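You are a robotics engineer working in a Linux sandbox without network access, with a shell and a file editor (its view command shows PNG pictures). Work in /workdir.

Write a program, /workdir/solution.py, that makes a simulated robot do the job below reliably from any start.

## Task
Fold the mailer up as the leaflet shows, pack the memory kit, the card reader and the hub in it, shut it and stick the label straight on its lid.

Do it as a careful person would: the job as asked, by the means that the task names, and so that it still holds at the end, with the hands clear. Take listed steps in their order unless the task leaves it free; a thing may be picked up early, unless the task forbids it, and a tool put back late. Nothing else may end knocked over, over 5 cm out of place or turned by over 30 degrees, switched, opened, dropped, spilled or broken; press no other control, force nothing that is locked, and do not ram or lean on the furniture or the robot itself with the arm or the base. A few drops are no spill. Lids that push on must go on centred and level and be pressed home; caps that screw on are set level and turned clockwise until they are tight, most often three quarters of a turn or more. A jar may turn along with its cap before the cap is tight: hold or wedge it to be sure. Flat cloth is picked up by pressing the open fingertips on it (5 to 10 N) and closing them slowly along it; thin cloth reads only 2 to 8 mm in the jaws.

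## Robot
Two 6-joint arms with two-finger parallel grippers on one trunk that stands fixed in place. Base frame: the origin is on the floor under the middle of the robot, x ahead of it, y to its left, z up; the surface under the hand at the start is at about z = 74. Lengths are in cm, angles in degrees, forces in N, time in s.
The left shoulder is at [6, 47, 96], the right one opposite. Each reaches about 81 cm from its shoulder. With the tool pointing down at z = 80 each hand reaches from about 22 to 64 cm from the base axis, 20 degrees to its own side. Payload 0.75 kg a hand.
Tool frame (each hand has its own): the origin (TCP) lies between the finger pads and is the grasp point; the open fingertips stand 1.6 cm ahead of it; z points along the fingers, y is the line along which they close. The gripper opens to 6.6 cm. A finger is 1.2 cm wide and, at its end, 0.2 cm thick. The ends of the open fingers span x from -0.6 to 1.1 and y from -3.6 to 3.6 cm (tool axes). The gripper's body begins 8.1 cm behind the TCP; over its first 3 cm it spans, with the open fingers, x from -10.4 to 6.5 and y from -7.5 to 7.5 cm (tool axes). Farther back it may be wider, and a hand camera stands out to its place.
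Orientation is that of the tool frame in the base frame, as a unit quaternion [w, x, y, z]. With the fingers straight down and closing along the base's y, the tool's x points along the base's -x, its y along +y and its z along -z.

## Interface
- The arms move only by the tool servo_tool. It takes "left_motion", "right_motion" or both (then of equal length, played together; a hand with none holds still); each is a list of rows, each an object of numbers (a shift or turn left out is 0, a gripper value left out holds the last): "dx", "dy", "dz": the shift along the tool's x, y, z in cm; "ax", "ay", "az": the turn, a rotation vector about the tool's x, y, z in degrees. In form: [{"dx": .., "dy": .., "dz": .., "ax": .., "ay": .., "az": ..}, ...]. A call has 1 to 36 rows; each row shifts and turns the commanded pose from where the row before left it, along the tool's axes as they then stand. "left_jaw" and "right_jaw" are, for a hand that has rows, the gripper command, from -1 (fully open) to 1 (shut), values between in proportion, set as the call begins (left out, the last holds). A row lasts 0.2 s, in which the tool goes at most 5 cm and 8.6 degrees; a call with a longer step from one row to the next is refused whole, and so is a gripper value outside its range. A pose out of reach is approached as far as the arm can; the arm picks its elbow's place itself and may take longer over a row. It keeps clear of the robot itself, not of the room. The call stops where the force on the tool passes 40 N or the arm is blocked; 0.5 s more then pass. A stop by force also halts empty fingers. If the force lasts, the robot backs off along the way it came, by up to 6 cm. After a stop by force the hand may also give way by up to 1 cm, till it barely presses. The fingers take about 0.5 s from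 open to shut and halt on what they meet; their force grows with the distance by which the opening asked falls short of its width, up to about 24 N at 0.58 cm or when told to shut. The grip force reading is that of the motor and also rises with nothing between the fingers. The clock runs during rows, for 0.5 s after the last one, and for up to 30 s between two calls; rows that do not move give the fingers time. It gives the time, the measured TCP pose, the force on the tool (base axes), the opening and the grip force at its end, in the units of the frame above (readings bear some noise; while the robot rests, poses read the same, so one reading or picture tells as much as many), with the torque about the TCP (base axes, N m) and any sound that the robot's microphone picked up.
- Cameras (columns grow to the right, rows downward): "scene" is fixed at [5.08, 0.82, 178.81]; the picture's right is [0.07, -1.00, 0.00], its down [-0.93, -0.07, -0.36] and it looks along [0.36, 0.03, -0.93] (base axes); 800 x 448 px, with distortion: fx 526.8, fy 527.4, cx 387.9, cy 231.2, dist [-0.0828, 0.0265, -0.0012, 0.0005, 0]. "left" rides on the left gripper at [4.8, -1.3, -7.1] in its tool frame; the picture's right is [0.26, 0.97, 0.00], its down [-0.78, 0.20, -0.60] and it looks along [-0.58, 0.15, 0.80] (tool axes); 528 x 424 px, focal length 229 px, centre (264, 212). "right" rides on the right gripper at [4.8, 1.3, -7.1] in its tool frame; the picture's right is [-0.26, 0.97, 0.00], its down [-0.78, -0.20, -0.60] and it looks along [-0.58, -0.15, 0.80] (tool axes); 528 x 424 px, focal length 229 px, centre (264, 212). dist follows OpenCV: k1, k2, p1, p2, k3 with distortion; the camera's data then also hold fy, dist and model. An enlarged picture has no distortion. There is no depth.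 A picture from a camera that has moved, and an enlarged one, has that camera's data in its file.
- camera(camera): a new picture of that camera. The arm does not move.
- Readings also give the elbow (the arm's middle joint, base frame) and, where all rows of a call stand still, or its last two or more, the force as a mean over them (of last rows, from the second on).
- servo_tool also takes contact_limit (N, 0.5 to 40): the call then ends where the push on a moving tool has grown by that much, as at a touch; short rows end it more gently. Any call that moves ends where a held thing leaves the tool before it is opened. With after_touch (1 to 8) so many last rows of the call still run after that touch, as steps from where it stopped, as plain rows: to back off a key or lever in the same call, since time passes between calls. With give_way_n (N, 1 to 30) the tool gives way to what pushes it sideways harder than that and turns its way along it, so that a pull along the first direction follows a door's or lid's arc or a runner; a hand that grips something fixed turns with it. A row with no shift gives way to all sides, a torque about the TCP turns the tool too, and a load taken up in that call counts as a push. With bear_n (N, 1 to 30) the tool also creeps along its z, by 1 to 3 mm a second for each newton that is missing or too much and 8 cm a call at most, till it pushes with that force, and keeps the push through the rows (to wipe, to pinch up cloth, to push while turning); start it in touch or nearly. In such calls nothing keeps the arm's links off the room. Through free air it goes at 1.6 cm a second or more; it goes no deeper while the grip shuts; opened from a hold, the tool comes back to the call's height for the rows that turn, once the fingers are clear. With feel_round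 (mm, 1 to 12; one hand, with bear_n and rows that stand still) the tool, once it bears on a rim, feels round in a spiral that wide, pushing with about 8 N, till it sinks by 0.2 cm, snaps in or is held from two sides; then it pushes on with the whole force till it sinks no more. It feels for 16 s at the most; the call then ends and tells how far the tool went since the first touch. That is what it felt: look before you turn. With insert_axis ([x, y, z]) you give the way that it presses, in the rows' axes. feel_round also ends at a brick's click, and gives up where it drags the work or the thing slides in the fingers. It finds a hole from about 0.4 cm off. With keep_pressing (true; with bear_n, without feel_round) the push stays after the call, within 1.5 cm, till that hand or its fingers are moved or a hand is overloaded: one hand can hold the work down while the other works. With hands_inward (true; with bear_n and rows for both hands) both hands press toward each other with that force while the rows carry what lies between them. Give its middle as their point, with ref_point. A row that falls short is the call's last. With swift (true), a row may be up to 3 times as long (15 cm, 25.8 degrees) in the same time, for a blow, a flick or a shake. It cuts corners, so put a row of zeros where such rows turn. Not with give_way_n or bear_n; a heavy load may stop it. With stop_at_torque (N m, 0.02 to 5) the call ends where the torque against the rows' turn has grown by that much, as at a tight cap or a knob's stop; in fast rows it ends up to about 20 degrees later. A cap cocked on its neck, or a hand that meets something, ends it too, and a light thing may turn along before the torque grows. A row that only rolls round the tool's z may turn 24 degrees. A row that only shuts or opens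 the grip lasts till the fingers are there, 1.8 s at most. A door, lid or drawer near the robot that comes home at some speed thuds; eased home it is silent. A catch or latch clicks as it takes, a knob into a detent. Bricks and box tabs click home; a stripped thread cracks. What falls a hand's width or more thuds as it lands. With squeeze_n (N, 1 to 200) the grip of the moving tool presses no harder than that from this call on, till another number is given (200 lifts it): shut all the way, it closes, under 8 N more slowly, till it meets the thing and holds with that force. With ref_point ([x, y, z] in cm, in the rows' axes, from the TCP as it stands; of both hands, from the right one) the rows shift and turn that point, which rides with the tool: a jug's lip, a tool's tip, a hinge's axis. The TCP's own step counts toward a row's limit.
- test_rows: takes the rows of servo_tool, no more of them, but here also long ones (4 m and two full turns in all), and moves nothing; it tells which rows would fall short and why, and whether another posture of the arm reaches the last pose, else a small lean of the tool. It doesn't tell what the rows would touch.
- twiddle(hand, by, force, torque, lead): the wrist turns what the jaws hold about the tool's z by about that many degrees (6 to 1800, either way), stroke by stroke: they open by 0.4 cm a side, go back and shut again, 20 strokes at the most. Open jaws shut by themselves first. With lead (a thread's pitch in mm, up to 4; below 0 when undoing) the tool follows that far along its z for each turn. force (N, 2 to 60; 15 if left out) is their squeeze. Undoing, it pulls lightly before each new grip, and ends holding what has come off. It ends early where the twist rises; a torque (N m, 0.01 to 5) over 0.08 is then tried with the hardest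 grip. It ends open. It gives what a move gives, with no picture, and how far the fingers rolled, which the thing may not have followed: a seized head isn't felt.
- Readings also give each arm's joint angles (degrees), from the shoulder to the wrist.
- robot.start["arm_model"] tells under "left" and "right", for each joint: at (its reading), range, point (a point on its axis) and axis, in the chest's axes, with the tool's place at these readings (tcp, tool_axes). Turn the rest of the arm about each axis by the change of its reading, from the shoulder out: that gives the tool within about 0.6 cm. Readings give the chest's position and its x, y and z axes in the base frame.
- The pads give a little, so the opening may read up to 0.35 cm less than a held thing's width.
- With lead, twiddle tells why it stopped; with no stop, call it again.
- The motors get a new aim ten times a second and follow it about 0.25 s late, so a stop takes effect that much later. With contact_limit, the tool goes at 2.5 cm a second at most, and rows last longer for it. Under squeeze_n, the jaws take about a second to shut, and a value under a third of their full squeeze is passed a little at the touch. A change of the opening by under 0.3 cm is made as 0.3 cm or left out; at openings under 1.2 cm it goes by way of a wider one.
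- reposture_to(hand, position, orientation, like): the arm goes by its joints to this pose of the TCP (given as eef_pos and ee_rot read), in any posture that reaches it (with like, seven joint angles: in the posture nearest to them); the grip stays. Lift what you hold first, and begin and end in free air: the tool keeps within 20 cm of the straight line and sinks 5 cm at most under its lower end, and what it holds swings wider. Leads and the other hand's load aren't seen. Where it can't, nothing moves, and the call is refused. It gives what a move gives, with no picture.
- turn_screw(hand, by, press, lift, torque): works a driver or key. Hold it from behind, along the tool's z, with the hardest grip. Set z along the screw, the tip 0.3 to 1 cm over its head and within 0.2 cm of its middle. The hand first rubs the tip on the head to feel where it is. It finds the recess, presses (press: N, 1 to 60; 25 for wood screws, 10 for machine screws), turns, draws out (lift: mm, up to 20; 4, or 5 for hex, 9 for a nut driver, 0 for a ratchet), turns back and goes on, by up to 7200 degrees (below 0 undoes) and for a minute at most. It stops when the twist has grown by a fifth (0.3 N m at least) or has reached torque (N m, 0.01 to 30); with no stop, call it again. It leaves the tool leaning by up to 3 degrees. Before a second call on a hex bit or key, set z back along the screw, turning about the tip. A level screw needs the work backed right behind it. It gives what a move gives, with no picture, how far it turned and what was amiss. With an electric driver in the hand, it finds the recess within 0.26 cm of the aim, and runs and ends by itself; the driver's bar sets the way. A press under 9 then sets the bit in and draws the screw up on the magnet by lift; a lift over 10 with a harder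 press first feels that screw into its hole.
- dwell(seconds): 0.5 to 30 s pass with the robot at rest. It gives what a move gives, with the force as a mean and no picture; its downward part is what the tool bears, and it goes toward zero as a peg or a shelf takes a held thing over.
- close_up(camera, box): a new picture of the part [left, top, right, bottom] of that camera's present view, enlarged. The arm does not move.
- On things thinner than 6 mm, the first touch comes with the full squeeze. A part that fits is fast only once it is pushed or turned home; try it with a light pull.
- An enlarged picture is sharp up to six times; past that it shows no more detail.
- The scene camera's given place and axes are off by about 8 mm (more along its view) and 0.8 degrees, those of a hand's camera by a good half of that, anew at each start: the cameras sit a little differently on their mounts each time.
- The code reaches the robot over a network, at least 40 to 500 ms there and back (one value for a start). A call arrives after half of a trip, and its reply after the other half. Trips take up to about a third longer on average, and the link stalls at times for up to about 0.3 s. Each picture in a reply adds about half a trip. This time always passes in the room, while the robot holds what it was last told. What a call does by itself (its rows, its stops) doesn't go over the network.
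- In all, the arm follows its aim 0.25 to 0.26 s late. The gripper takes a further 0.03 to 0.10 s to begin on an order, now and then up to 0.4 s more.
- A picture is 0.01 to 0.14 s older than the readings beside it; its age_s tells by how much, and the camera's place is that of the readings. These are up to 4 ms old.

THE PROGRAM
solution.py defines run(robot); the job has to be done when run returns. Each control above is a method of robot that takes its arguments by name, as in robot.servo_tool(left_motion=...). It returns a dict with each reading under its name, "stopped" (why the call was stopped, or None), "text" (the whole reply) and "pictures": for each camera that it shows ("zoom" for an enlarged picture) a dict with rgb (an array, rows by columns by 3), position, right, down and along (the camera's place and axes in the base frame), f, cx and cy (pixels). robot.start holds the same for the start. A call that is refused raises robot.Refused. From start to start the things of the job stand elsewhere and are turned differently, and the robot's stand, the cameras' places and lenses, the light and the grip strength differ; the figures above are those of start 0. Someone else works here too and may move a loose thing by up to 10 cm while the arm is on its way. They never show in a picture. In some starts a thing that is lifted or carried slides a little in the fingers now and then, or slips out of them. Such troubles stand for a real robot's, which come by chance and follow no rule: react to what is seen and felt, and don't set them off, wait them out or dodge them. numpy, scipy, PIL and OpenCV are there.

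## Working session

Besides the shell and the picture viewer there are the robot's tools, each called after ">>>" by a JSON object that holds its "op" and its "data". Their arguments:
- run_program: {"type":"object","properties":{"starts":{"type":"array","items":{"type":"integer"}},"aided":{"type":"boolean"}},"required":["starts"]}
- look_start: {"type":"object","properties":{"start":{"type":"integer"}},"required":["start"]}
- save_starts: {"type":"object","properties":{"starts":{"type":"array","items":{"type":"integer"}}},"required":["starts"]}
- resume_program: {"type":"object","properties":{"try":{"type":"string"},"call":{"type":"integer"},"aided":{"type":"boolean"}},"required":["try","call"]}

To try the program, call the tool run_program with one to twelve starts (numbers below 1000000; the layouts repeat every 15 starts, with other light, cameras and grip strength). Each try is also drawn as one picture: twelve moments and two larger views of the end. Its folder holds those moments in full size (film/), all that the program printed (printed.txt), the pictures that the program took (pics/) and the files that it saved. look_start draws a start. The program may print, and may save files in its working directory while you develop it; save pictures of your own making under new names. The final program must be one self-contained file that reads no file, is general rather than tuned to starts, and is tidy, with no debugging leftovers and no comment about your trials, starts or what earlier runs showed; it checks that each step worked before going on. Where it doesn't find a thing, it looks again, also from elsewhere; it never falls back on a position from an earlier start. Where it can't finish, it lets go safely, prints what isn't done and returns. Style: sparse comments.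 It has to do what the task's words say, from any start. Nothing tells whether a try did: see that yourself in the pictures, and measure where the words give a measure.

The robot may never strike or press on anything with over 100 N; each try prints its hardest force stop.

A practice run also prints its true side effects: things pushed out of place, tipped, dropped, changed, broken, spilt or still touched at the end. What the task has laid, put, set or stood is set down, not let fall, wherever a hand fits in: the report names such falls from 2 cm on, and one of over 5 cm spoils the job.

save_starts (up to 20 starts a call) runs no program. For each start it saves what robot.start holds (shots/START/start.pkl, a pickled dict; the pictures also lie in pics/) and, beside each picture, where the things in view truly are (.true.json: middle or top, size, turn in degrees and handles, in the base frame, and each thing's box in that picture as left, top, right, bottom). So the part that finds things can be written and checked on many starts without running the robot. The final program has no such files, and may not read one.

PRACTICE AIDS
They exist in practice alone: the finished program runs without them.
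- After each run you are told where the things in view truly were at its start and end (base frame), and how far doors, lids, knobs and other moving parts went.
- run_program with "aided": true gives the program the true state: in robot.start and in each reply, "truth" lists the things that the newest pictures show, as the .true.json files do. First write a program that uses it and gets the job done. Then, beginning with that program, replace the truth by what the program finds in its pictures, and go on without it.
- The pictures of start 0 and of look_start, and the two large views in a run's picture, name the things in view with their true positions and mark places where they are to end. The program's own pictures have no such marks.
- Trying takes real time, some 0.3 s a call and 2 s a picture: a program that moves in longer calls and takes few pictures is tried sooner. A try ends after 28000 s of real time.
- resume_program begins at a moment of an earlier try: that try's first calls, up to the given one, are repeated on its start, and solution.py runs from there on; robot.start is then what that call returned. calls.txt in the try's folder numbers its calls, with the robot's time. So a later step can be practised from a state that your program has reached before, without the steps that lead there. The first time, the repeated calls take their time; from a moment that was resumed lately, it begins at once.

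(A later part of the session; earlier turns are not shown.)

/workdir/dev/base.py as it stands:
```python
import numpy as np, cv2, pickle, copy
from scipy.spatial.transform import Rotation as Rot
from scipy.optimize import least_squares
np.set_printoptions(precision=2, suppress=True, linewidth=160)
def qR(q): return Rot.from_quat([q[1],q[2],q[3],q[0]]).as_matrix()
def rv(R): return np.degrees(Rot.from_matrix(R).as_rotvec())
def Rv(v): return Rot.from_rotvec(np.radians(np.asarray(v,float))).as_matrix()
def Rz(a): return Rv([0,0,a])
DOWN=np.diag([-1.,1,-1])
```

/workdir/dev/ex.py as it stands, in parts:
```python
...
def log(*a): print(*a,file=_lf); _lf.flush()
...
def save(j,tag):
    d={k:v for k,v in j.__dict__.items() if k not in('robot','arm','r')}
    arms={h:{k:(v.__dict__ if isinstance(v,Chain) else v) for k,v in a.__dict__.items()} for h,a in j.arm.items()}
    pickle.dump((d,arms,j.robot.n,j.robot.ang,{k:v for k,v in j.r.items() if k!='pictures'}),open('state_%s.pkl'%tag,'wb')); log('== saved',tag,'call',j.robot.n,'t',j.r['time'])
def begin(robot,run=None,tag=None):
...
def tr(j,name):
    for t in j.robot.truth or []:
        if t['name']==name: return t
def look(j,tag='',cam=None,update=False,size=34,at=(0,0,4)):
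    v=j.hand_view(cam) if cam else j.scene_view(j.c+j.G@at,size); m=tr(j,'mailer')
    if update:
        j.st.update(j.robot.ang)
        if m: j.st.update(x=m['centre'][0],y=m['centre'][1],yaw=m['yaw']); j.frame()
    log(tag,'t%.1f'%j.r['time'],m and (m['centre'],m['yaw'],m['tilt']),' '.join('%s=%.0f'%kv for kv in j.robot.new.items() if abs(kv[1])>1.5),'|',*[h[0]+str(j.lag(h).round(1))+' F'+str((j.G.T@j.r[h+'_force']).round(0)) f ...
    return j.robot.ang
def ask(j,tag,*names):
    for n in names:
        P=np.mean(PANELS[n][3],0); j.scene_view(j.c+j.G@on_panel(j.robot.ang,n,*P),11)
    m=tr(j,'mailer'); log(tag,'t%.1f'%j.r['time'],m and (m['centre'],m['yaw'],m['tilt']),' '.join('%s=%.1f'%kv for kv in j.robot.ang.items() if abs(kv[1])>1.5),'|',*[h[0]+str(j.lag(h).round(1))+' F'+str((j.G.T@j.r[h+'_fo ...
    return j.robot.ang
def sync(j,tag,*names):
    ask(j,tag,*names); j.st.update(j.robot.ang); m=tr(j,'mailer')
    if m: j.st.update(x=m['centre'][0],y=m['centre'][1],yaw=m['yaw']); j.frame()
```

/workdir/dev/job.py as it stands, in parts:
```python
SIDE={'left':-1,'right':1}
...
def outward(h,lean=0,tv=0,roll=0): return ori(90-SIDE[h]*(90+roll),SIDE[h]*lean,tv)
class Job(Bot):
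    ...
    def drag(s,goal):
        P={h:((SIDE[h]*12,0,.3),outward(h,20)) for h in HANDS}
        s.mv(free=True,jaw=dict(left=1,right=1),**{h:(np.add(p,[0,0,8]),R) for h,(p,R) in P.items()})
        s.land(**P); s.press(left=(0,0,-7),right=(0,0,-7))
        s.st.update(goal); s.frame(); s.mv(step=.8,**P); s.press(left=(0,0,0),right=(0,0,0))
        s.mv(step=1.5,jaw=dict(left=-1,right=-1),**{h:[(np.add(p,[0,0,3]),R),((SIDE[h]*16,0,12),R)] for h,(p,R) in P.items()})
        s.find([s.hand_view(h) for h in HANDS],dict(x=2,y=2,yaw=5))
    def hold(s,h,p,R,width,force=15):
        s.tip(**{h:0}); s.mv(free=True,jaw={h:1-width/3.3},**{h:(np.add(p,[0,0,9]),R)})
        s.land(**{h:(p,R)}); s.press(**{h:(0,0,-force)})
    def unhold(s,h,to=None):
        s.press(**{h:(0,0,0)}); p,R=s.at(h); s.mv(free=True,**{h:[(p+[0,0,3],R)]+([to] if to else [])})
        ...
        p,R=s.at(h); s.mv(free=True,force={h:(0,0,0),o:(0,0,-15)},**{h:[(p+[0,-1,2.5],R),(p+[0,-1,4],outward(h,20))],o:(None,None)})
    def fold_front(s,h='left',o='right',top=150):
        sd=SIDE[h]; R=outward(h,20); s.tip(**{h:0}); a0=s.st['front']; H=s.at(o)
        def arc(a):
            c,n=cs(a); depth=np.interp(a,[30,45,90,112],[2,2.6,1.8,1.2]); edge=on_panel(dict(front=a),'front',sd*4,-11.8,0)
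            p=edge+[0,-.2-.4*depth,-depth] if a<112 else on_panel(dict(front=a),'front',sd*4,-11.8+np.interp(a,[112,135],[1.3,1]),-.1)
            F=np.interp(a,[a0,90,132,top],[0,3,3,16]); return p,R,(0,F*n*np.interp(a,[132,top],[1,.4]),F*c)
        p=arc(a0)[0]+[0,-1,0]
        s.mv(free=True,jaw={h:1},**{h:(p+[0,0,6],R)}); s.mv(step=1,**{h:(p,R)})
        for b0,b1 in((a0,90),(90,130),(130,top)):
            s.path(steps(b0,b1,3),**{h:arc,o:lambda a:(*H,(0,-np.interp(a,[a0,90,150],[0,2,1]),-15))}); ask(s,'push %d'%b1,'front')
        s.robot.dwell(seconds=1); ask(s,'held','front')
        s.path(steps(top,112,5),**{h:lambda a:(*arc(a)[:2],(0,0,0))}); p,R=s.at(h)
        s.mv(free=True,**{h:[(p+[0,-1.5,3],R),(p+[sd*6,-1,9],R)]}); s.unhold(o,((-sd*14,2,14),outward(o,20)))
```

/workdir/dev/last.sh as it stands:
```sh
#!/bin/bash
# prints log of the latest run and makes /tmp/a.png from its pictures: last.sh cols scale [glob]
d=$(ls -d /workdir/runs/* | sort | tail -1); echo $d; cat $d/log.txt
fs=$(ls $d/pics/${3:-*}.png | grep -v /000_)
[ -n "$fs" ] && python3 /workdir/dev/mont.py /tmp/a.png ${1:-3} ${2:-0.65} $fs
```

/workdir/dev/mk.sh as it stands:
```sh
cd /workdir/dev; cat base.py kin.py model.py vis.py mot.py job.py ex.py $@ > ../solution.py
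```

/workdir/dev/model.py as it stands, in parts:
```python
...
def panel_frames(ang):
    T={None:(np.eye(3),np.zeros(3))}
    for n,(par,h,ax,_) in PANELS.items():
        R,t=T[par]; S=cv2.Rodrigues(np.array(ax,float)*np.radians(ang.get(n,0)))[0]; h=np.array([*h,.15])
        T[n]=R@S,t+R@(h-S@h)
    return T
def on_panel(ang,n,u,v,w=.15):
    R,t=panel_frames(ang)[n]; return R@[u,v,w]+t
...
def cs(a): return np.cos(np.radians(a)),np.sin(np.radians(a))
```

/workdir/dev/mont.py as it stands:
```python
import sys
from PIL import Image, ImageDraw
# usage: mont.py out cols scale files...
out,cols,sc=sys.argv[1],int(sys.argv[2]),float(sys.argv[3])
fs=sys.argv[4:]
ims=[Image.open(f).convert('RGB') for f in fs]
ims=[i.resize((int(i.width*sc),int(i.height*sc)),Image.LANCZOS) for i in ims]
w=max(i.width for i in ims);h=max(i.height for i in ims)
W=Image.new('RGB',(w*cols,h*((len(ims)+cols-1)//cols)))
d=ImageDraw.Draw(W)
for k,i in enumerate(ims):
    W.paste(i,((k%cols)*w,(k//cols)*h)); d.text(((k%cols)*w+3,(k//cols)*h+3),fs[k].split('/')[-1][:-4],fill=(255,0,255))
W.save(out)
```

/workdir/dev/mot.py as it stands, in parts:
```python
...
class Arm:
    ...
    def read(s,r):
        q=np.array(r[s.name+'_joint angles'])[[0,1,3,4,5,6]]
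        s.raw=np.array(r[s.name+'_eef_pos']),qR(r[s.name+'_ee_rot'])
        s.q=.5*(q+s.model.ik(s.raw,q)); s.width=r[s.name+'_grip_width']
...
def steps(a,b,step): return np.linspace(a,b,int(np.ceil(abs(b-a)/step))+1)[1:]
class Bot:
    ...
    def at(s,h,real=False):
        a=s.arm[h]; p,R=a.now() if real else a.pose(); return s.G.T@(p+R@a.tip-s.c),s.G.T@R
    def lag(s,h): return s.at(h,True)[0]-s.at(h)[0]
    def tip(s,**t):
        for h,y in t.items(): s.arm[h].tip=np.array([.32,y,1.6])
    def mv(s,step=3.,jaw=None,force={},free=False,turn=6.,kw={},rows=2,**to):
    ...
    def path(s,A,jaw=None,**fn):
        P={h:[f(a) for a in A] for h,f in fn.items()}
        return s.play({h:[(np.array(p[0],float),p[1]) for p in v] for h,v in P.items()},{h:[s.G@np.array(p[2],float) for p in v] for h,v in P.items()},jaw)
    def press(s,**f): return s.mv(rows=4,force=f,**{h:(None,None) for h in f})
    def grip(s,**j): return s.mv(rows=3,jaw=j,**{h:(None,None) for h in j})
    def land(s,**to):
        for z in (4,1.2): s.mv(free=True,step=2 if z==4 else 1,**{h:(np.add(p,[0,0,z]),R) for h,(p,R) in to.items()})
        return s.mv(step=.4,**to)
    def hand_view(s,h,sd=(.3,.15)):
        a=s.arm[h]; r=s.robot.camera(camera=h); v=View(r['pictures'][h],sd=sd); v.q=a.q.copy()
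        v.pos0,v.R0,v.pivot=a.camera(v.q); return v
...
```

View /tmp/a.png

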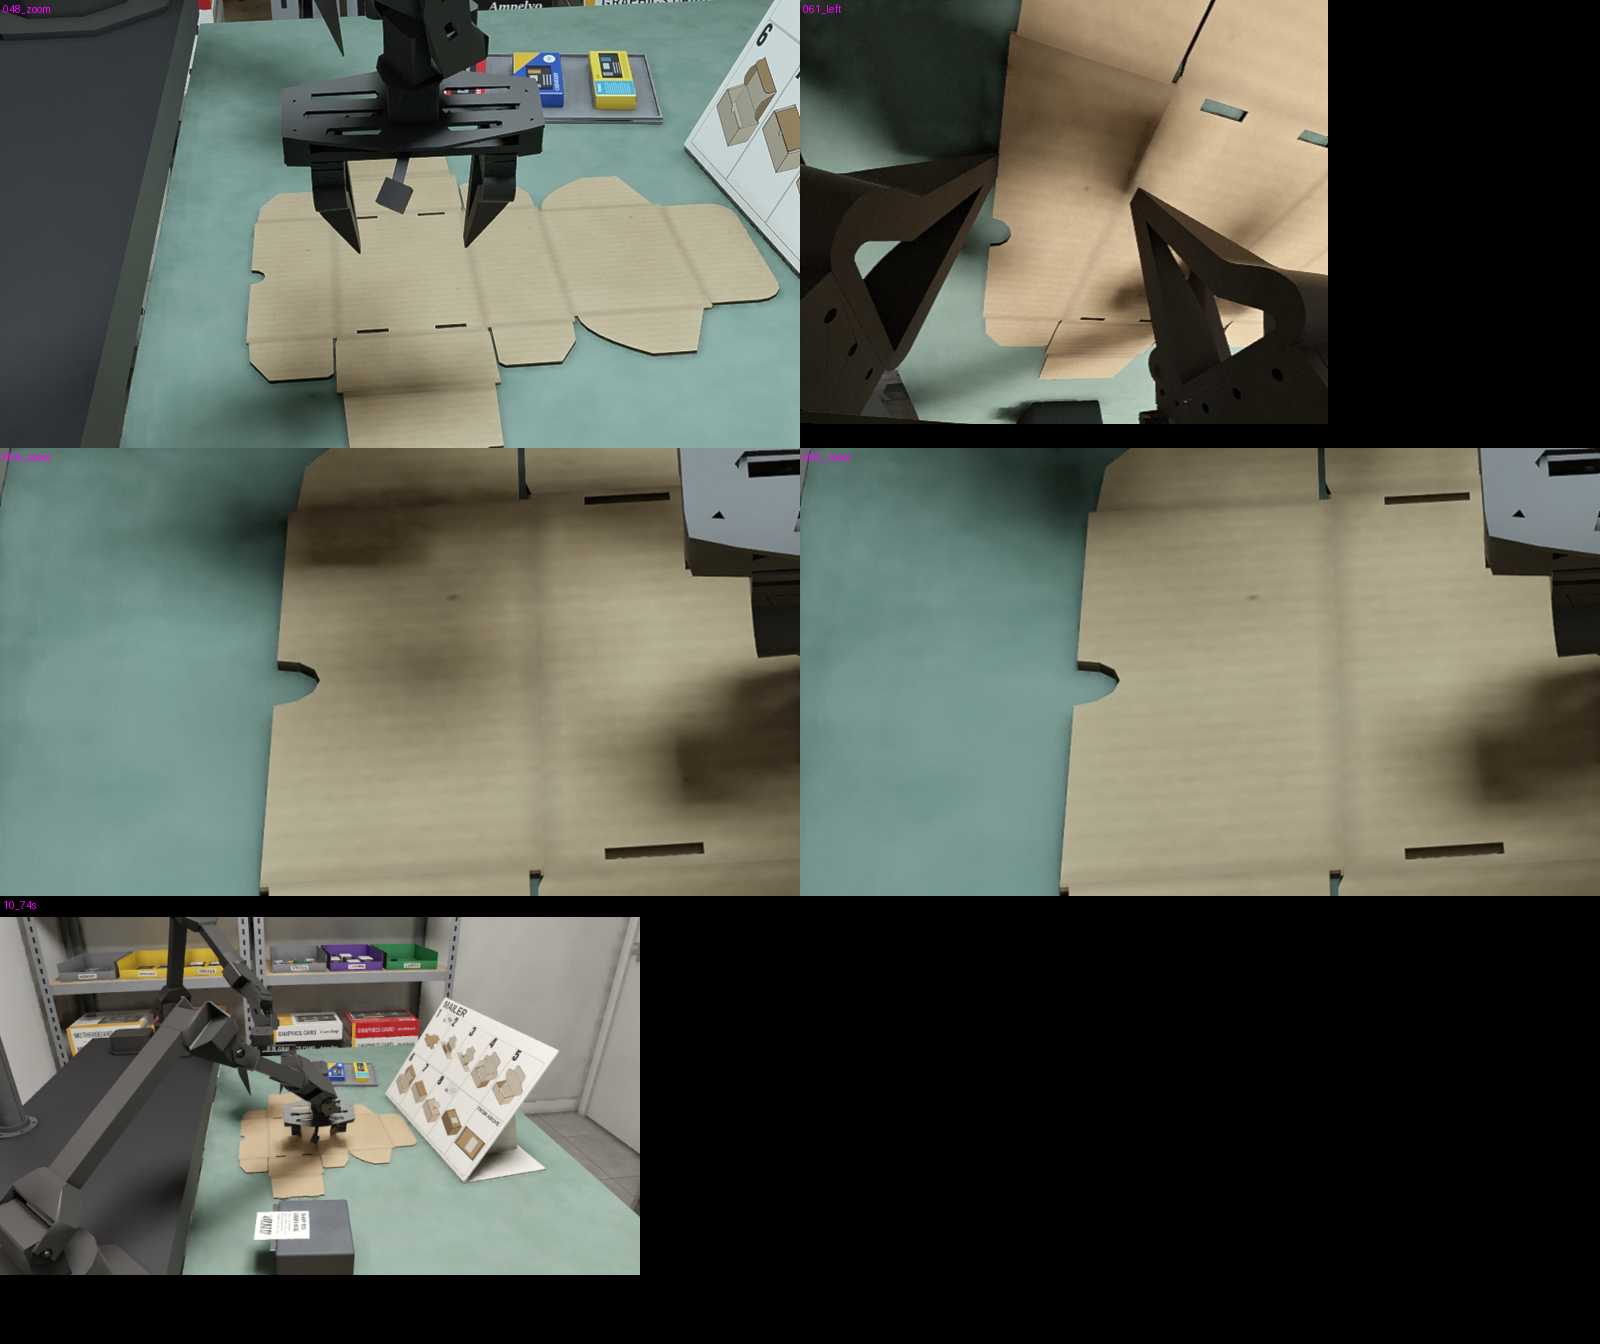

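```bash
cd /workdir; cat > dev/e12.py <<'E'
def run(robot):
    j=s=begin(robot,'029','f1'); h,o='left','right'; sd=-1; H=s.at(o)
    for F0,tv,z in((8,-7,.2),(8,-7,.45),(12,-7,.3),(12,-13,.3)):
        def arc(a):
            c,n=cs(a); F=F0
            return on_panel(dict(front=a),'front',sd*4,-11.3)-[0,0,z],outward(h,0,tv),(0,F*c,-F*n)
        p,R,F=arc(0); s.land(**{h:(p+[0,-1.2,0],R)})
        s.mv(step=.3,force={h:F,o:(0,-F0*.7,-16)},**{h:(p,R),o:(None,None)}); look(s,'touch %s %s %s'%(F0,tv,z),h)
        for a0,a1 in((0,4),(4,8),(8,14)):
            s.path(steps(a0,a1,2),**{h:arc}); s.hand_view(h); log('  ',a1,s.robot.new.get('front'),s.at(h,True)[0],s.G.T@s.r['left_force'])
        p,R=s.at(h); s.mv(free=True,force={h:(0,0,0),o:(0,0,-15)},**{h:[(p+[0,-1,1],R)],o:(None,None)})
E
sh dev/mk.sh e12.py
```

```text
(no output)
```

>>> {"op": "resume_program", "data": {"try": "runs/029_start3", "call": 54, "aided": true}}

```text
start 3: the program ran to its end; ended at 122 s after 48 calls; force stops 0; side effects: post mailer is still touched; post mailer back is still touched; picture: runs/030_start3/film.png
truly, at the start (base frame, cm): mailer middle [35.4, 11.3, 74.1], turned -87.0 degrees; memory kit middle [45.4, 42.0, 75.2], turned 82.0 degrees; mailer inside top [35.8, 11.3, 74.3], turned -87.0 degrees; card reader middle [52.9, 40.9, 75.2], turned 82.0 degrees; hub middle [60.5, 39.9, 75.2], turned 82.0 degrees; label middle [32.9, -32.3, 81.5], turned -95.0 degrees; mailer right outer wall middle [35.9, -1.3, 74.1], turned to -0.0 degrees (shut 90.0, open 0.0); mailer right wall top middle [36.1, -4.8, 74.1], turned to 0.0 degrees (shut 90.0, open 0.0); mailer right inner wall middle [36.2, -8.4, 74.1], turned to 0.0 degrees (shut 90.0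, open 0.0); mailer right front ear middle [27.4, -0.4, 74.1], turned to -0.0 degrees (shut 90.0, open 0.0); mailer right back ear middle [44.4, 0.3, 74.1], turned to 0.0 degrees (shut 90.0, open 0.0); mailer left inner wall middle [34.5, 31.0, 74.1], turned to 0.0 degrees (shut 90.0, open 0.0); mailer left wall top middle [34.6, 27.5, 74.1], turned to 0.0 degrees (shut 90.0, open 0.0); order tray middle [52.9, 40.9, 74.4], turned 82.0 degrees; mailer left back ear middle [43.3, 23.1, 74.1], turned to 0.0 degrees (shut 90.0, open 0.0); mailer front wall middle [26.7, 10.9, 74.1], turned to 0.0 degrees (shut 90.0, open 0.0)
truly, at the end (base frame, cm): mailer middle [37.0, 6.2, 74.1], turned -92.0 degrees; memory kit middle [45.4, 42.0, 75.2], turned 82.0 degrees; mailer inside top [37.4, 6.1, 74.3], turned -92.0 degrees; card reader middle [52.9, 40.9, 75.2], turned 82.0 degrees; hub middle [60.5, 39.9, 75.2], turned 82.0 degrees; label middle [32.9, -32.3, 81.5], turned -95.0 degrees; mailer back wall middle [45.7, 5.9, 74.1], turned to -0.0 degrees (shut 90.0, open 0.0); mailer front wall middle [28.4, 6.4, 74.2], turned to -0.0 degrees (shut 90.0, open 0.0); mailer left front ear middle [28.8, 17.8, 74.2], turned to 0.0 degrees (shut 90.0, open 0.0); mailer right back ear middle [45.2, -5.4, 74.2], turned to 0.0 degrees (shut 90.0, open 0.0); mailer lid middle [54.1, 5.7, 74.1], turned to 0.0 degrees (shut 90.0, open 0.0); mailer right outer wall middle [36.7, -6.4, 74.2], turned to 0.0 degrees (shut 90.0, open 0.0); mailer left back ear middle [45.8, 17.3, 74.2], turned to 0.0 degrees (shut 90.0, open 0.0); mailer left outer wall middle [37.3, 18.8, 74.2], turned to 0.0 degrees (shut 90.0, open 0.0); mailer right lid wing middle [53.9, -4.9, 74.2], turned to 0.0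 degrees (shut 90.0, open 0.0); mailer right front ear middle [28.2, -5.0, 74.2], turned to 0.0 degrees (shut 90.0, open 0.0)
truly, parts that move: mailer right outer wall turns from 90 (shut) to 0 (open) degrees: -0 at the start, -0 to -0 on the way, 0 at the end; mailer right wall top turns from 90 (shut) to 0 (open) degrees: 0 at the start, 0 to 0.1 on the way, 0.1 at the end; mailer right inner wall turns from 90 (shut) to 0 (open) degrees: 0 at the start, 0 to 0 on the way, 0 at the end; mailer right front ear turns from 90 (shut) to 0 (open) degrees: -0 at the start, -0 to -0 on the way, 0 at the end; mailer right back ear turns from 90 (shut) to 0 (open) degrees: 0 at the start, 0 to 0 on the way, 0 at the end; mailer left inner wall turns from 90 (shut) to 0 (open) degrees: 0 at the start, 0 to 0 on the way, -0 at the end; mailer left wall top turns from 90 (shut) to 0 (open) degrees: 0 at the start, 0 to 0.2 on the way, 0.1 at the end; mailer left back ear turns from 90 (shut) to 0 (open) degrees: 0 at the start, 0 to 0 on the way, 0 at the end
```

```bash
cd /workdir; dev/last.sh 4 0.5 '*left' | cut -c1-200
```

```text
/workdir/runs/030_start3
touch 8 -7 0.2 t79.5 ([36.8, 6.2, 74.1], -91.0, 0)  | l[ 0.1 -0.3  0.1] F[-10. -15.   6.] r[-0.3  0.1  0.2] F[ 3.  5. 18.]
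   4 0.7 [ -3.93 -11.6    0.13] [ 3.  -7.9 -5.1]
   8 3.4 [ -3.95 -11.6    0.41] [ 4.5 -7.9 -6.2]
   14 8.3 [ -3.97 -11.51   0.97] [ 3.4 -9.4 -6.3]
touch 8 -7 0.45 t91.6 ([36.9, 6.2, 74.1], -91.0, 0)  | l[ 0.  -0.2  0.3] F[-11. -17.   8.] r[-0.3  0.1  0.2] F[-4.  9. 17.]
   4 0.9 [ -3.96 -11.54   0.05] [ -5.5 -12.   -3.2]
   8 1.3 [ -3.98 -11.5    0.11] [ -0.1 -11.4  -7.2]
   14 6.2 [ -3.96 -11.48   0.66] [ 1.8 -9.8 -6.6]
touch 12 -7 0.3 t103.3 ([36.9, 6.2, 74.1], -91.0, 0)  | l[ 0.  -0.2  0.2] F[-11. -20.   8.] r[-0.2  0.1  0.2] F[-4. 12. 17.]
   4 0.1 [ -3.96 -11.45   0.06] [ -2.6 -15.7  -3.2]
   8 0.9 [ -3.95 -11.42   0.19] [  2.6 -13.2  -6.6]
   14 6.2 [ -3.97 -11.36   0.78] [  0.1 -14.5  -6.2]
touch 12 -13 0.3 t115.3 ([37.0, 6.2, 74.1], -91.0, 0)  | l[ 0.1 -0.1  0.1] F[ -8. -19.   5.] r[-0.2  0.2  0.3] F[-11.  19.  15.]
   4 1.1 [ -3.95 -11.41   0.08] [ -1.3 -14.9  -5.1]
   8 3.2 [ -3.96 -11.4    0.33] [  1.5 -14.1  -5.7]
   14 7.3 [ -3.95 -11.34   0.8 ] [  2.3 -13.1  -6.7]
```

```bash
cd /workdir; cat > dev/e12.py <<'E'
def run(robot):
    j=s=begin(robot,'029','f1'); h,o='left','right'; sd=-1; H=s.at(o)
    def arc(a):
        c,n=cs(a); F=np.interp(a,[0,30,66],[11,9,3]); N=np.interp(a,[0,8],[0,4.5])
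        return on_panel(dict(front=a),'front',sd*4,-11.4)-[0,0,.2],outward(h,0,np.interp(a,[0,30],[-7,-2])),(0,F*c+N*n,-F*n+N*c)
    p,R,F=arc(0); s.land(**{h:(p+[0,-1.2,0],R)})
    s.mv(step=.3,force={h:F,o:(0,-8,-16)},**{h:(p,R),o:(None,None)}); look(s,'touch',h)
    for a0,a1 in((0,15),(15,24),(24,33),(33,45),(45,57),(57,66)):
        s.path(steps(a0,a1,3),**{h:arc,o:lambda a:(*H,(0,np.interp(a,[30,66],[-8,-3]),-16))}); s.hand_view(h); log('  ',a1,s.robot.new.get('front'),s.at(h,True)[0],s.lag(h),s.G.T@s.r['left_force'],tr(s,'mailer')['centre'],tr(s,'mailer')['yaw'])
    p,R=s.at(h); s.mv(free=True,force={h:(0,0,0),o:(0,0,-15)},**{h:[(p+[0,-1,2.5],R),(p+[0,-1,4],outward(h,20))],o:(None,None)})
    sync(j,'rest','front'); save(j,'f1')
    if j.st['front']<15: return
    j.fold_front(); sync(j,'rest','front'); look(j); save(j,'f2')
E
sh dev/mk.sh e12.py
```

```text
(no output)
```

>>> {"op": "resume_program", "data": {"try": "runs/029_start3", "call": 54, "aided": true}}

```text
start 3: the program ran to its end; ended at 93 s after 19 calls; force stops 0; side effects: post mailer is still touched; post mailer back is still touched; picture: runs/031_start3/film.png
truly, at the start (base frame, cm): mailer middle [35.4, 11.3, 74.1], turned -87.0 degrees; memory kit middle [45.4, 42.0, 75.2], turned 82.0 degrees; mailer inside top [35.8, 11.3, 74.3], turned -87.0 degrees; card reader middle [52.9, 40.9, 75.2], turned 82.0 degrees; hub middle [60.5, 39.9, 75.2], turned 82.0 degrees; label middle [32.9, -32.3, 81.5], turned -95.0 degrees; mailer right outer wall middle [35.9, -1.3, 74.1], turned to -0.0 degrees (shut 90.0, open 0.0); mailer right wall top middle [36.1, -4.8, 74.1], turned to 0.0 degrees (shut 90.0, open 0.0); mailer right inner wall middle [36.2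, -8.4, 74.1], turned to 0.0 degrees (shut 90.0, open 0.0); mailer right front ear middle [27.4, -0.4, 74.1], turned to -0.0 degrees (shut 90.0, open 0.0); mailer right back ear middle [44.4, 0.3, 74.1], turned to 0.0 degrees (shut 90.0, open 0.0); mailer left inner wall middle [34.5, 31.0, 74.1], turned to 0.0 degrees (shut 90.0, open 0.0); mailer left wall top middle [34.6, 27.5, 74.1], turned to 0.0 degrees (shut 90.0, open 0.0); order tray middle [52.9, 40.9, 74.4], turned 82.0 degrees; mailer left back ear middle [43.3, 23.1, 74.1], turned to 0.0 degrees (shut 90.0, open 0.0); mailer front wall middle [26.7, 10.9, 74.1], turned to 0.0 degrees (shut 90.0, open 0.0)
truly, at the end (base frame, cm): mailer middle [36.8, 6.2, 74.1], turned -91.0 degrees; memory kit middle [45.4, 42.0, 75.2], turned 82.0 degrees; mailer inside top [37.2, 6.2, 74.3], turned -91.0 degrees; card reader middle [52.9, 40.9, 75.2], turned 82.0 degrees; hub middle [60.5, 39.9, 75.2], turned 82.0 degrees; label middle [32.9, -32.3, 81.5], turned -95.0 degrees; mailer back wall middle [45.5, 6.1, 74.1], turned to -0.0 degrees (shut 90.0, open 0.0); mailer right back ear middle [45.2, -5.2, 74.2], turned to 0.0 degrees (shut 90.0, open 0.0); mailer front wall middle [28.2, 6.3, 74.5], turned to 5.9 degrees (shut 90.0, open 0.0); mailer lid middle [54.0, 6.0, 74.2], turned to 0.0 degrees (shut 90.0, open 0.0); mailer right outer wall middle [36.7, -6.4, 74.2], turned to 0.0 degrees (shut 90.0, open 0.0); mailer left front ear middle [28.4, 17.7, 74.5], turned to 0.0 degrees (shut 90.0, open 0.0); mailer left back ear middle [45.5, 17.5, 74.2], turned to 0.0 degrees (shut 90.0, open 0.0); mailer right lid wing middle [53.8, -4.6, 74.2], turned to 0.0 degrees (shut 90.0, open 0.0); mailer left outer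 wall middle [37.0, 18.8, 74.2], turned to 0.0 degrees (shut 90.0, open 0.0); mailer right wall top middle [36.6, -10.0, 74.2], turned to 0.1 degrees (shut 90.0, open 0.0)
truly, parts that move: mailer right outer wall turns from 90 (shut) to 0 (open) degrees: -0 at the start, -0 to -0 on the way, 0 at the end; mailer right wall top turns from 90 (shut) to 0 (open) degrees: 0 at the start, 0 to 0.1 on the way, 0.1 at the end; mailer right inner wall turns from 90 (shut) to 0 (open) degrees: 0 at the start, 0 to 0 on the way, 0 at the end; mailer right front ear turns from 90 (shut) to 0 (open) degrees: -0 at the start, -0 to -0 on the way, 0 at the end; mailer right back ear turns from 90 (shut) to 0 (open) degrees: 0 at the start, 0 to 0 on the way, 0 at the end; mailer left inner wall turns from 90 (shut) to 0 (open) degrees: 0 at the start, 0 to 0 on the way, 0 at the end; mailer left wall top turns from 90 (shut) to 0 (open) degrees: 0 at the start, 0 to 0.1 on the way, 0.1 at the end; mailer left back ear turns from 90 (shut) to 0 (open) degrees: 0 at the start, 0 to 0 on the way, 0 at the end
```

```bash
cd /workdir; dev/last.sh 4 0.45 '*' | cut -c1-200
```

```text
/workdir/runs/031_start3
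touch t79.5 ([36.8, 6.2, 74.1], -91.0, 0)  | l[-0.  -0.2  0.1] F[ -9. -18.   6.] r[-0.3  0.1  0.2] F[ 2.  7. 19.]
   15 10.3 [ -4.07 -11.48   1.2 ] [-0.07 -0.28 -0.31] [ -2.2 -13.5  -6.3] [36.8, 6.2, 74.1] -91.0
   24 19.2 [ -4.09 -11.26   2.08] [-0.09 -0.37 -0.31] [ -2.9 -14.6  -5.4] [36.8, 6.2, 74.2] -91.0
   33 5.9 [ -3.96 -10.32   3.09] [ 0.04  0.12 -0.13] [ 2.9 -3.  -4.5] [36.8, 6.2, 74.1] -91.0
   45 5.9 [-4.73 -7.4   4.17] [-0.73  2.24 -0.02] [ 0.5  1.  -4.5] [36.8, 6.2, 74.1] -91.0
   57 5.9 [-4.45 -7.09  4.95] [-0.45  1.59 -0.02] [-1.  -0.9 -4.3] [36.8, 6.2, 74.1] -91.0
   66 5.9 [-4.32 -6.43  5.65] [-0.32  1.41  0.23] [-6.2 -4.5  2.9] [36.8, 6.2, 74.1] -91.0
rest t92.5 ([36.8, 6.2, 74.1], -91.0, 0) front=5.9 | l[-0.1  0.1 -0.1] F[ 6.  5. -3.] r[-0.4  0.1  0.2] F[-1.  3. 18.]
== saved f1 call 73 t 92.5
```

```bash
cd /workdir; ls runs/031_start3/pics/*.png; python3 - <<'E'
import cv2,glob,numpy as np
fs=sorted(glob.glob('/workdir/runs/031_start3/pics/*left.png'))[-7:-3]
ims=[cv2.resize(cv2.imread(f)[90:230,120:290],None,fx=3,fy=3,interpolation=cv2.INTER_CUBIC) for f in fs]
cv2.imwrite('/tmp/a.png',np.vstack([np.hstack(ims[:2]),np.hstack(ims[2:])]))
E
```

```text
runs/031_start3/pics/068_zoom.png
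runs/031_start3/pics/074_left.png
runs/031_start3/pics/076_left.png
runs/031_start3/pics/078_left.png
runs/031_start3/pics/081_left.png
runs/031_start3/pics/083_left.png
runs/031_start3/pics/085_left.png
runs/031_start3/pics/088_left.png
runs/031_start3/pics/090_zoom.png
```

View /tmp/a.png

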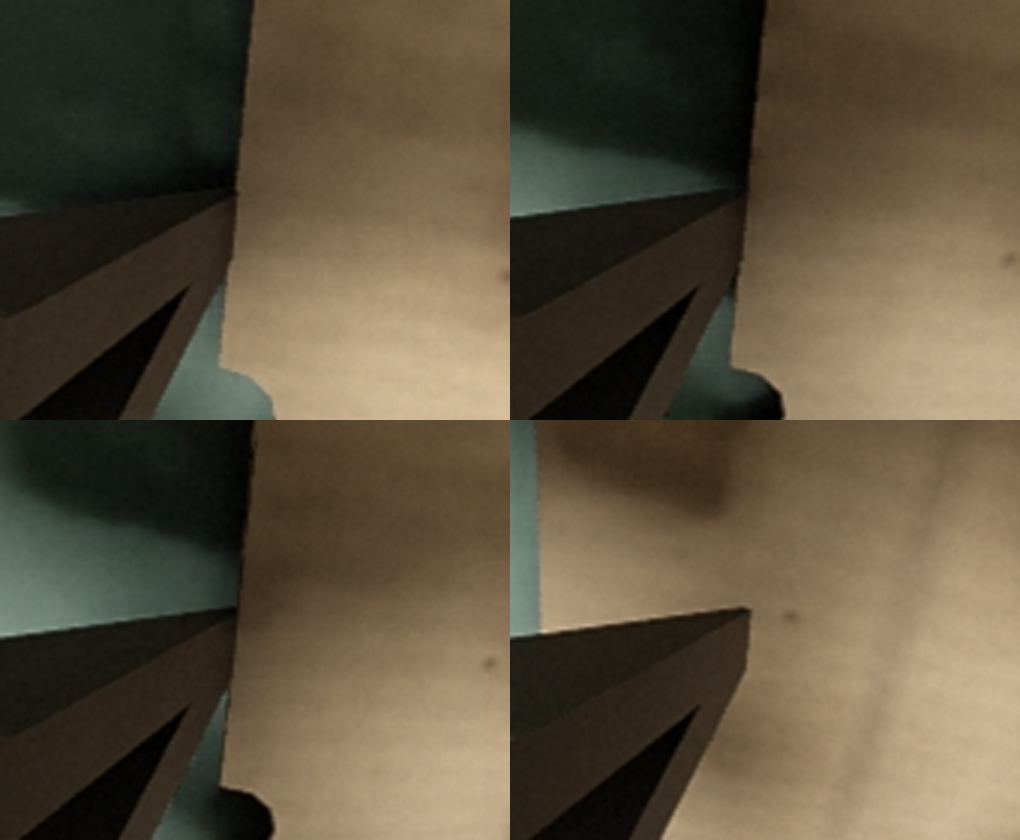

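```bash
cd /workdir
python3 - <<'E'
s=open('/workdir/dev/job.py').read()
i=s.index("    def fold_front")
s=s[:i]+'''    def fold_front(s,h='left',o='right',top=150):
        sd=SIDE[h]; s.tip(**{h:sd*3.3}); a0=s.st['front']; H=s.at(o); gap=min(6.4*cs(a0)[1],2)
        def arc(a):
            c,n=cs(a); F=np.interp(a,[0,50],[7,0]); N=np.interp(a,[a0,a0+10,132,top],[0,4.5,4.5,16]); u=sd*5.5
            edge=on_panel(dict(front=min(a,90)),'front',u,-11.6,0)-[0,0,np.interp(a,[50,90],[gap,1.4])]
            p=edge if a<=90 else on_panel(dict(front=a),'front',u,-10.4,0)
            R=outward(h,np.interp(a,[30,90],[0,22]),np.interp(a,[0,30],[-7,0]))
            return p,R,(0,F*c+N*n*np.interp(a,[132,top],[1,.5]),-F*n+N*c)
        p,R,F=arc(a0); s.land(**{h:(p+[0,-1.2,0],R)}); s.mv(step=.3,force={h:F,o:(0,-4,-16)},**{h:(p,R),o:(None,None)})
        for b0,b1 in((a0,50),(50,90),(90,130),(130,top)):
            s.path(steps(b0,b1,3),**{h:arc,o:lambda a:(*H,(0,-np.interp(a,[30,90,150],[4,2,1]),-16))}); ask(s,'push %d'%b1,'front')
        s.robot.dwell(seconds=1); ask(s,'held','front')
        s.path(steps(top,100,5),**{h:lambda a:(*arc(a)[:2],(0,0,0))}); p,R=s.at(h)
        s.mv(free=True,**{h:[(p+[0,-2.5,.5],R),(p+[0,-2.5,4],R),(p+[sd*6,-1,9],R)]}); s.unhold(o,((-sd*14,2,14),outward(o,20)))
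'''
open('/workdir/dev/job.py','w').write(s)
E
cat > dev/e12.py <<'E'
def run(robot):
    j=begin(robot,'031','f1')
    j.fold_front(); sync(j,'rest','front'); look(j); save(j,'f2')
E
sh dev/mk.sh e12.py
```

```text
(no output)
```

>>> {"op": "resume_program", "data": {"try": "runs/031_start3", "call": 73, "aided": true}}

```text
start 3: the program ran to its end; ended at 125 s after 20 calls; force stops 0; side effects: none; picture: runs/032_start3/film.png
truly, at the start (base frame, cm): mailer middle [35.4, 11.3, 74.1], turned -87.0 degrees; memory kit middle [45.4, 42.0, 75.2], turned 82.0 degrees; mailer inside top [35.8, 11.3, 74.3], turned -87.0 degrees; card reader middle [52.9, 40.9, 75.2], turned 82.0 degrees; hub middle [60.5, 39.9, 75.2], turned 82.0 degrees; label middle [32.9, -32.3, 81.5], turned -95.0 degrees; mailer right outer wall middle [35.9, -1.3, 74.1], turned to -0.0 degrees (shut 90.0, open 0.0); mailer right wall top middle [36.1, -4.8, 74.1], turned to 0.0 degrees (shut 90.0, open 0.0); mailer right inner wall middle [36.2, -8.4, 74.1], turned to 0.0 degrees (shut 90.0, open 0.0); mailer right front ear middle [27.4, -0.4, 74.1], turned to -0.0 degrees (shut 90.0, open 0.0); mailer right back ear middle [44.4, 0.3, 74.1], turned to 0.0 degrees (shut 90.0, open 0.0); mailer left inner wall middle [34.5, 31.0, 74.1], turned to 0.0 degrees (shut 90.0, open 0.0); mailer left wall top middle [34.6, 27.5, 74.1], turned to 0.0 degrees (shut 90.0, open 0.0); order tray middle [52.9, 40.9, 74.4], turned 82.0 degrees; mailer left back ear middle [43.3, 23.1, 74.1], turned to 0.0 degrees (shut 90.0, open 0.0); mailer front wall middle [26.7, 10.9, 74.1], turned to 0.0 degrees (shut 90.0, open 0.0)
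truly, at the end (base frame, cm): mailer middle [36.9, 6.0, 74.2], turned -91.0 degrees; memory kit middle [45.4, 42.0, 75.2], turned 82.0 degrees; mailer inside top [37.3, 6.0, 74.3], turned -91.0 degrees; card reader middle [52.9, 40.9, 75.2], turned 82.0 degrees; hub middle [60.5, 39.9, 75.2], turned 82.0 degrees; label middle [32.9, -32.3, 81.5], turned -95.0 degrees; mailer left front ear middle [31.0, 17.5, 77.2], turned to -8.7 degrees (shut 90.0, open 0.0); mailer right front ear middle [30.5, -5.2, 77.2], turned to -8.7 degrees (shut 90.0, open 0.0); mailer right wall top middle [36.5, -10.1, 74.2], turned to 0.1 degrees (shut 90.0, open 0.0); mailer right outer wall middle [36.6, -6.6, 74.2], turned to 0.0 degrees (shut 90.0, open 0.0); mailer left outer wall middle [37.2, 18.6, 74.2], turned to 0.1 degrees (shut 90.0, open 0.0); mailer left wall top middle [37.2, 22.2, 74.2], turned to 0.1 degrees (shut 90.0, open 0.0); mailer right inner wall middle [36.4, -13.7, 74.2], turned to -0.0 degrees (shut 90.0, open 0.0); mailer right back ear middle [45.1, -5.5, 74.2], turned to 0.0 degrees (shut 90.0, open 0.0); mailer left inner wall middle [37.3, 25.7, 74.2], turned to -0.0 degrees (shut 90.0, open 0.0); mailer front wall middle [31.0, 6.2, 77.3], turned to 82.2 degrees (shut 90.0, open 0.0)
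truly, parts that move: mailer right outer wall turns from 90 (shut) to 0 (open) degrees: -0 at the start, -0 to -0 on the way, 0 at the end; mailer right wall top turns from 90 (shut) to 0 (open) degrees: 0 at the start, 0 to 0.1 on the way, 0.1 at the end; mailer right inner wall turns from 90 (shut) to 0 (open) degrees: 0 at the start, 0 to 0 on the way, -0 at the end; mailer right front ear turns from 90 (shut) to 0 (open) degrees: -0 at the start, -22.6 to -0 on the way, -8.7 at the end; mailer right back ear turns from 90 (shut) to 0 (open) degrees: 0 at the start, 0 to 0 on the way, 0 at the end; mailer left inner wall turns from 90 (shut) to 0 (open) degrees: 0 at the start, 0 to 0 on the way, -0 at the end; mailer left wall top turns from 90 (shut) to 0 (open) degrees: 0 at the start, 0 to 0.1 on the way, 0.1 at the end; mailer left back ear turns from 90 (shut) to 0 (open) degrees: 0 at the start, 0 to 0.1 on the way, 0.1 at the end
```

```bash
cd /workdir; dev/last.sh 4 0.4 '*' | cut -c1-200
```

```text
/workdir/runs/032_start3
push 50 t102.7 ([36.8, 6.2, 74.1], -91.0, 0) front=46.1 | l[-0.1 -0.3  0. ] F[ 5. -2. -2.] r[-0.3  0.1  0.3] F[-2.  5. 17.]
push 90 t106.7 ([36.8, 6.2, 74.1], -91.0, 0) front=92.3 | l[0.  0.3 0.2] F[ 0. -5.  6.] r[-0.3  0.1  0.2] F[-4.  5. 17.]
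push 130 t110.7 ([36.8, 6.2, 74.1], -91.0, 0) front=131.9 | l[-0.   0.2 -0.1] F[-2. -8.  4.] r[-0.3  0.1  0.2] F[-5.  4. 16.]
push 150 t113.2 ([36.9, 6.2, 74.1], -91.0, 0) earFL=-21.3 front=144.7 earFR=-21.3 | l[ 0.  -0.   0.3] F[-11. -16.  26.] r[-0.2  0.2  0.2] F[-7.  9. 15.]
held t113.2 ([36.9, 6.2, 74.1], -91.0, 0) earFL=-22.6 front=144.8 earFR=-22.6 | l[ 0.  -0.   0.3] F[-11. -16.  26.] r[-0.2  0.2  0.2] F[-7.  9. 15.]
rest t124.0 ([36.9, 6.0, 74.2], -91.0, 0) earFL=-8.7 front=82.2 earFR=-8.7 | l[-0.3  0.1 -0.2] F[ 4.  4. -2.] r[ 0.4  0.1 -0.3] F[-8.  6. -2.]
 t124.0 ([36.9, 6.0, 74.2], -91.0, 0) earFL=-9 earFR=-9 front=82 | l[-0.3  0.1 -0.2] F[ 4.  4. -2.] r[ 0.4  0.1 -0.3] F[-8.  6. -2.]
== saved f2 call 93 t 124.0
```

```bash
cd /workdir
cat >> dev/job.py <<'E'
    def lid_tool(s,h,a,lean=0,tv=0): return Rz(-SIDE[h]*np.degrees(np.arctan(.35*max(cs(a)[0],0))))@outward(h,lean,tv)
    def prise_lid(s,h='left',o='right',push=10):
        sd=SIDE[h]; s.tip(**{h:-sd*3.3}); s.mv(free=True,jaw={h:-1},**{h:((sd*12,18,11),s.lid_tool(h,0,10))})
        H=((sd*2,-2,.4),outward(o,25,-8)); s.hold(o,*H,0,16)
        def arc(a):
            c,n=cs(a); N=np.interp(a,[0,14],[0,2.5]); al=min(a/2,14)
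            return on_panel(dict(back=al,lid=a-al),'lid',sd*10.2,20.6)-[0,0,.2],s.lid_tool(h,a,0,np.interp(a,[0,30],[8,2])),(-sd*.33*push,-push*c-N*n,-push*n+N*c)
        p,R,F=arc(0); s.land(**{h:(p+[sd*.4,1.2,0],R)})
        s.mv(step=.3,force={h:F,o:(sd*2,push*.65,-17)},**{h:(p,R),o:(None,None)})
        s.path(steps(0,48,3),**{h:arc}); ask(s,'prised','lid','back')
        s.mv(free=True,step=1.5,force={h:(0,0,0),o:(0,0,-16)},**{h:(s.at(h)[0]+[sd*1,3.5,.5],None),o:(None,None)})
    def raise_lid(s,h='left',o='right'):
        sd=SIDE[h]; s.tip(**{h:-sd*3.3}); a0=s.st['lid']+s.st.get('back',0); H=s.at(o); gap=min(9*cs(a0)[1],1.8)
        def arc(a):
            c,n=cs(a); al=s.st.get('back',0)+np.interp(a,[a0,a0+20],[0,8]); N=np.interp(a,[a0,a0+15],[0,3]); F=np.interp(a,[0,50],[4,0])
            p=on_panel(dict(back=al,lid=a-al),'lid',sd*np.interp(a,[60,90],[10.4,8.3]),20.8,0)-[0,0,np.interp(a,[45,65,90],[gap,2,4.3])]
            return p,s.lid_tool(h,a,np.interp(a,[25,85],[0,25]),np.interp(a,[0,30],[8,0])),(-sd*.33*(F+N*n),-F*c-N*n,-F*n+N*c)
        p,R,F=arc(a0); s.land(**{h:(p+[sd*.4,1.3,0],R)}); s.mv(step=.4,force={h:F,o:(0,2,-16)},**{h:(p,R),o:(None,None)})
        s.path(steps(a0,90,3),**{h:arc}); ask(s,'raised','lid','back')
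        p,R=s.at(h); s.tip(**{h:0})
        for w in (5,3.5,2,0): s.mv(jaw={h:1-w/3.3},**{h:(p+[0,-w/2-.15,0],R)})
        s.grip(**{h:1}); log('pinch',s.arm[h].width)
    def haul_back(s,h='left',o='right',top=152):
        sd=SIDE[h]
        def arc(a,load=1):
            la=np.interp(a,[10,55,105,120,140],[90,90,64,62,68]); c,n=cs(a)
            F=np.interp(a,[8,20,100,120,132,top],[0,0,0,1,1,1])
            force=(1-F)*np.interp(a,[8,20],[0,5])*np.array([0,-n,c])+F*np.array([0,0,-np.interp(a,[132,top],[8,15])])
            return on_panel(dict(back=a,lid=la-a),'lid',sd*8.3,16.6),outward(h,25,90-la),force*load
        for a0,a1 in((8,60),(60,100),(100,122)):
            if s.path(steps(a0,a1,4),**{h:arc}): return
            ask(s,'back %d'%a1,'back','lid')
        s.press(**{o:(0,0,0)}); p,R=s.at(o); s.mv(free=True,**{o:[(p+[-sd*1,0,2],R),(p+[-sd*18,0,8],R)]}); ask(s,'free','back','lid')
        s.path(steps(122,top,3),**{h:arc}); s.robot.dwell(seconds=1); ask(s,'over','back','lid')
        def back(a):
            la=np.interp(a,[85,top],[52,68]); return on_panel(dict(back=a,lid=la-a),'lid',sd*8.3,16.6),outward(h,25,90-la),(0,0,0)
        s.path(steps(top,85,5),**{h:back}); s.grip(**{h:-.2}); p,R=s.at(h); s.mv(free=True,**{h:(p+R@[5,0,-8],R)})
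    def fold_ear(s,h,wall,top=150):
        sd=SIDE[h]; name='ear'+wall[0].upper()+'LR'[sd>0]; vs=1 if wall=='back' else -1; e0=s.st.get(name,0); s.tip(**{h:0})
        def arc(e,off=0,load=1):
            R,t=panel_frames({**s.st,name:e})[name]
            return R@[sd*12.7,vs*7.9,-.2-off]+t,Rz(-sd*vs*np.interp(e,[60,150],[0,20]))@outward(h,45),R[:,2]*load*np.interp(e,[e0,e0+20],[0,2.5])
        p,R,_=arc(e0,1.6); out=np.array([sd*4.,0,2])
        s.mv(free=True,jaw={h:1},**{h:[(np.r_[sd*18,s.at(h)[0][1],max(s.at(h)[0][2],7)],R),(p+out+[sd*1,0,3],R),(p+out,R),(p,R)]})
        s.mv(step=.5,**{h:arc(e0)[:2]})
        for a0,a1 in((e0,90),(90,top)): s.path(steps(a0,a1,5),**{h:arc}); ask(s,'ear %d'%a1,name)
        s.path(steps(top,80,8),**{h:lambda e:arc(e,.3,0)}); s.mv(free=True,**{h:(s.at(h)[0]+[sd*7,0,4],None)})
        sync(s,'rest',name,wall)
E
cat > dev/e13.py <<'E'
def run(robot):
    j=begin(robot,'032','f2')
    j.drag(dict(x=33.3,y=6,yaw=-90)); sync(j,'dragged','front')
    j.prise_lid(); sync(j,'rest','lid','back'); save(j,'l1')
    if j.st['lid']<3: return
    j.raise_lid(); save(j,'pinch')
    j.haul_back(); sync(j,'rest','back','lid','earBL','earBR'); look(j); save(j,'b1')
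E
sh dev/mk.sh e13.py
```

```text
(no output)
```

>>> {"op": "resume_program", "data": {"try": "runs/032_start3", "call": 93, "aided": true}}

```text
start 3: the program ran to its end; ended at 209 s after 64 calls; force stops 0; side effects: none; picture: runs/033_start3/film.png
truly, at the start (base frame, cm): mailer middle [35.4, 11.3, 74.1], turned -87.0 degrees; memory kit middle [45.4, 42.0, 75.2], turned 82.0 degrees; mailer inside top [35.8, 11.3, 74.3], turned -87.0 degrees; card reader middle [52.9, 40.9, 75.2], turned 82.0 degrees; hub middle [60.5, 39.9, 75.2], turned 82.0 degrees; label middle [32.9, -32.3, 81.5], turned -95.0 degrees; mailer right outer wall middle [35.9, -1.3, 74.1], turned to -0.0 degrees (shut 90.0, open 0.0); mailer right wall top middle [36.1, -4.8, 74.1], turned to 0.0 degrees (shut 90.0, open 0.0); mailer right inner wall middle [36.2, -8.4, 74.1], turned to 0.0 degrees (shut 90.0, open 0.0); mailer right front ear middle [27.4, -0.4, 74.1], turned to -0.0 degrees (shut 90.0, open 0.0); mailer right back ear middle [44.4, 0.3, 74.1], turned to 0.0 degrees (shut 90.0, open 0.0); mailer left inner wall middle [34.5, 31.0, 74.1], turned to 0.0 degrees (shut 90.0, open 0.0); mailer left wall top middle [34.6, 27.5, 74.1], turned to 0.0 degrees (shut 90.0, open 0.0); order tray middle [52.9, 40.9, 74.4], turned 82.0 degrees; mailer left back ear middle [43.3, 23.1, 74.1], turned to 0.0 degrees (shut 90.0, open 0.0); mailer front wall middle [26.7, 10.9, 74.1], turned to 0.0 degrees (shut 90.0, open 0.0)
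truly, at the end (base frame, cm): mailer middle [33.9, 6.0, 74.1], turned -87.0 degrees; memory kit middle [45.4, 42.0, 75.2], turned 82.0 degrees; mailer inside top [34.3, 6.0, 74.3], turned -87.0 degrees; card reader middle [52.9, 40.9, 75.2], turned 82.0 degrees; hub middle [60.5, 39.9, 75.2], turned 82.0 degrees; label middle [32.9, -32.3, 81.5], turned -95.0 degrees; mailer left lid wing middle [44.1, 17.1, 84.1], turned to -1.0 degrees (shut 90.0, open 0.0); mailer right front ear middle [28.1, -5.6, 77.2], turned to -9.0 degrees (shut 90.0, open 0.0); mailer right wall top middle [34.7, -10.2, 74.2], turned to 0.2 degrees (shut 90.0, open 0.0); mailer right inner wall middle [34.8, -13.7, 74.2], turned to 0.1 degrees (shut 90.0, open 0.0); mailer right outer wall middle [34.5, -6.6, 74.2], turned to 0.0 degrees (shut 90.0, open 0.0); mailer right back ear middle [41.0, -5.0, 77.1], turned to -11.0 degrees (shut 90.0, open 0.0); mailer right lid wing middle [45.0, -4.1, 84.2], turned to 0.0 degrees (shut 90.0, open 0.0); mailer left back ear middle [39.9, 17.6, 77.1], turned to -11.0 degrees (shut 90.0, open 0.0); mailer tuck flap middle [50.3, 6.7, 89.8], turned to 0.0 degrees (shut 90.0, open 0.0); mailer lid middle [44.5, 6.5, 84.2], turned to -32.9 degrees (shut 90.0, open 0.0)
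truly, parts that move: mailer right outer wall turns from 90 (shut) to 0 (open) degrees: -0 at the start, -0 to 0.1 on the way, 0 at the end; mailer right wall top turns from 90 (shut) to 0 (open) degrees: 0 at the start, 0 to 0.2 on the way, 0.2 at the end; mailer right inner wall turns from 90 (shut) to 0 (open) degrees: 0 at the start, 0 to 0.1 on the way, 0.1 at the end; mailer right front ear turns from 90 (shut) to 0 (open) degrees: -0 at the start, -22.6 to -0 on the way, -9 at the end; mailer right back ear turns from 90 (shut) to 0 (open) degrees: 0 at the start, -27.1 to 0 on the way, -11 at the end; mailer left inner wall turns from 90 (shut) to 0 (open) degrees: 0 at the start, 0 to 0 on the way, -0 at the end; mailer left wall top turns from 90 (shut) to 0 (open) degrees: 0 at the start, 0 to 0.1 on the way, 0.1 at the end; mailer left back ear turns from 90 (shut) to 0 (open) degrees: 0 at the start, -27.1 to 0.1 on the way, -11 at the end
```

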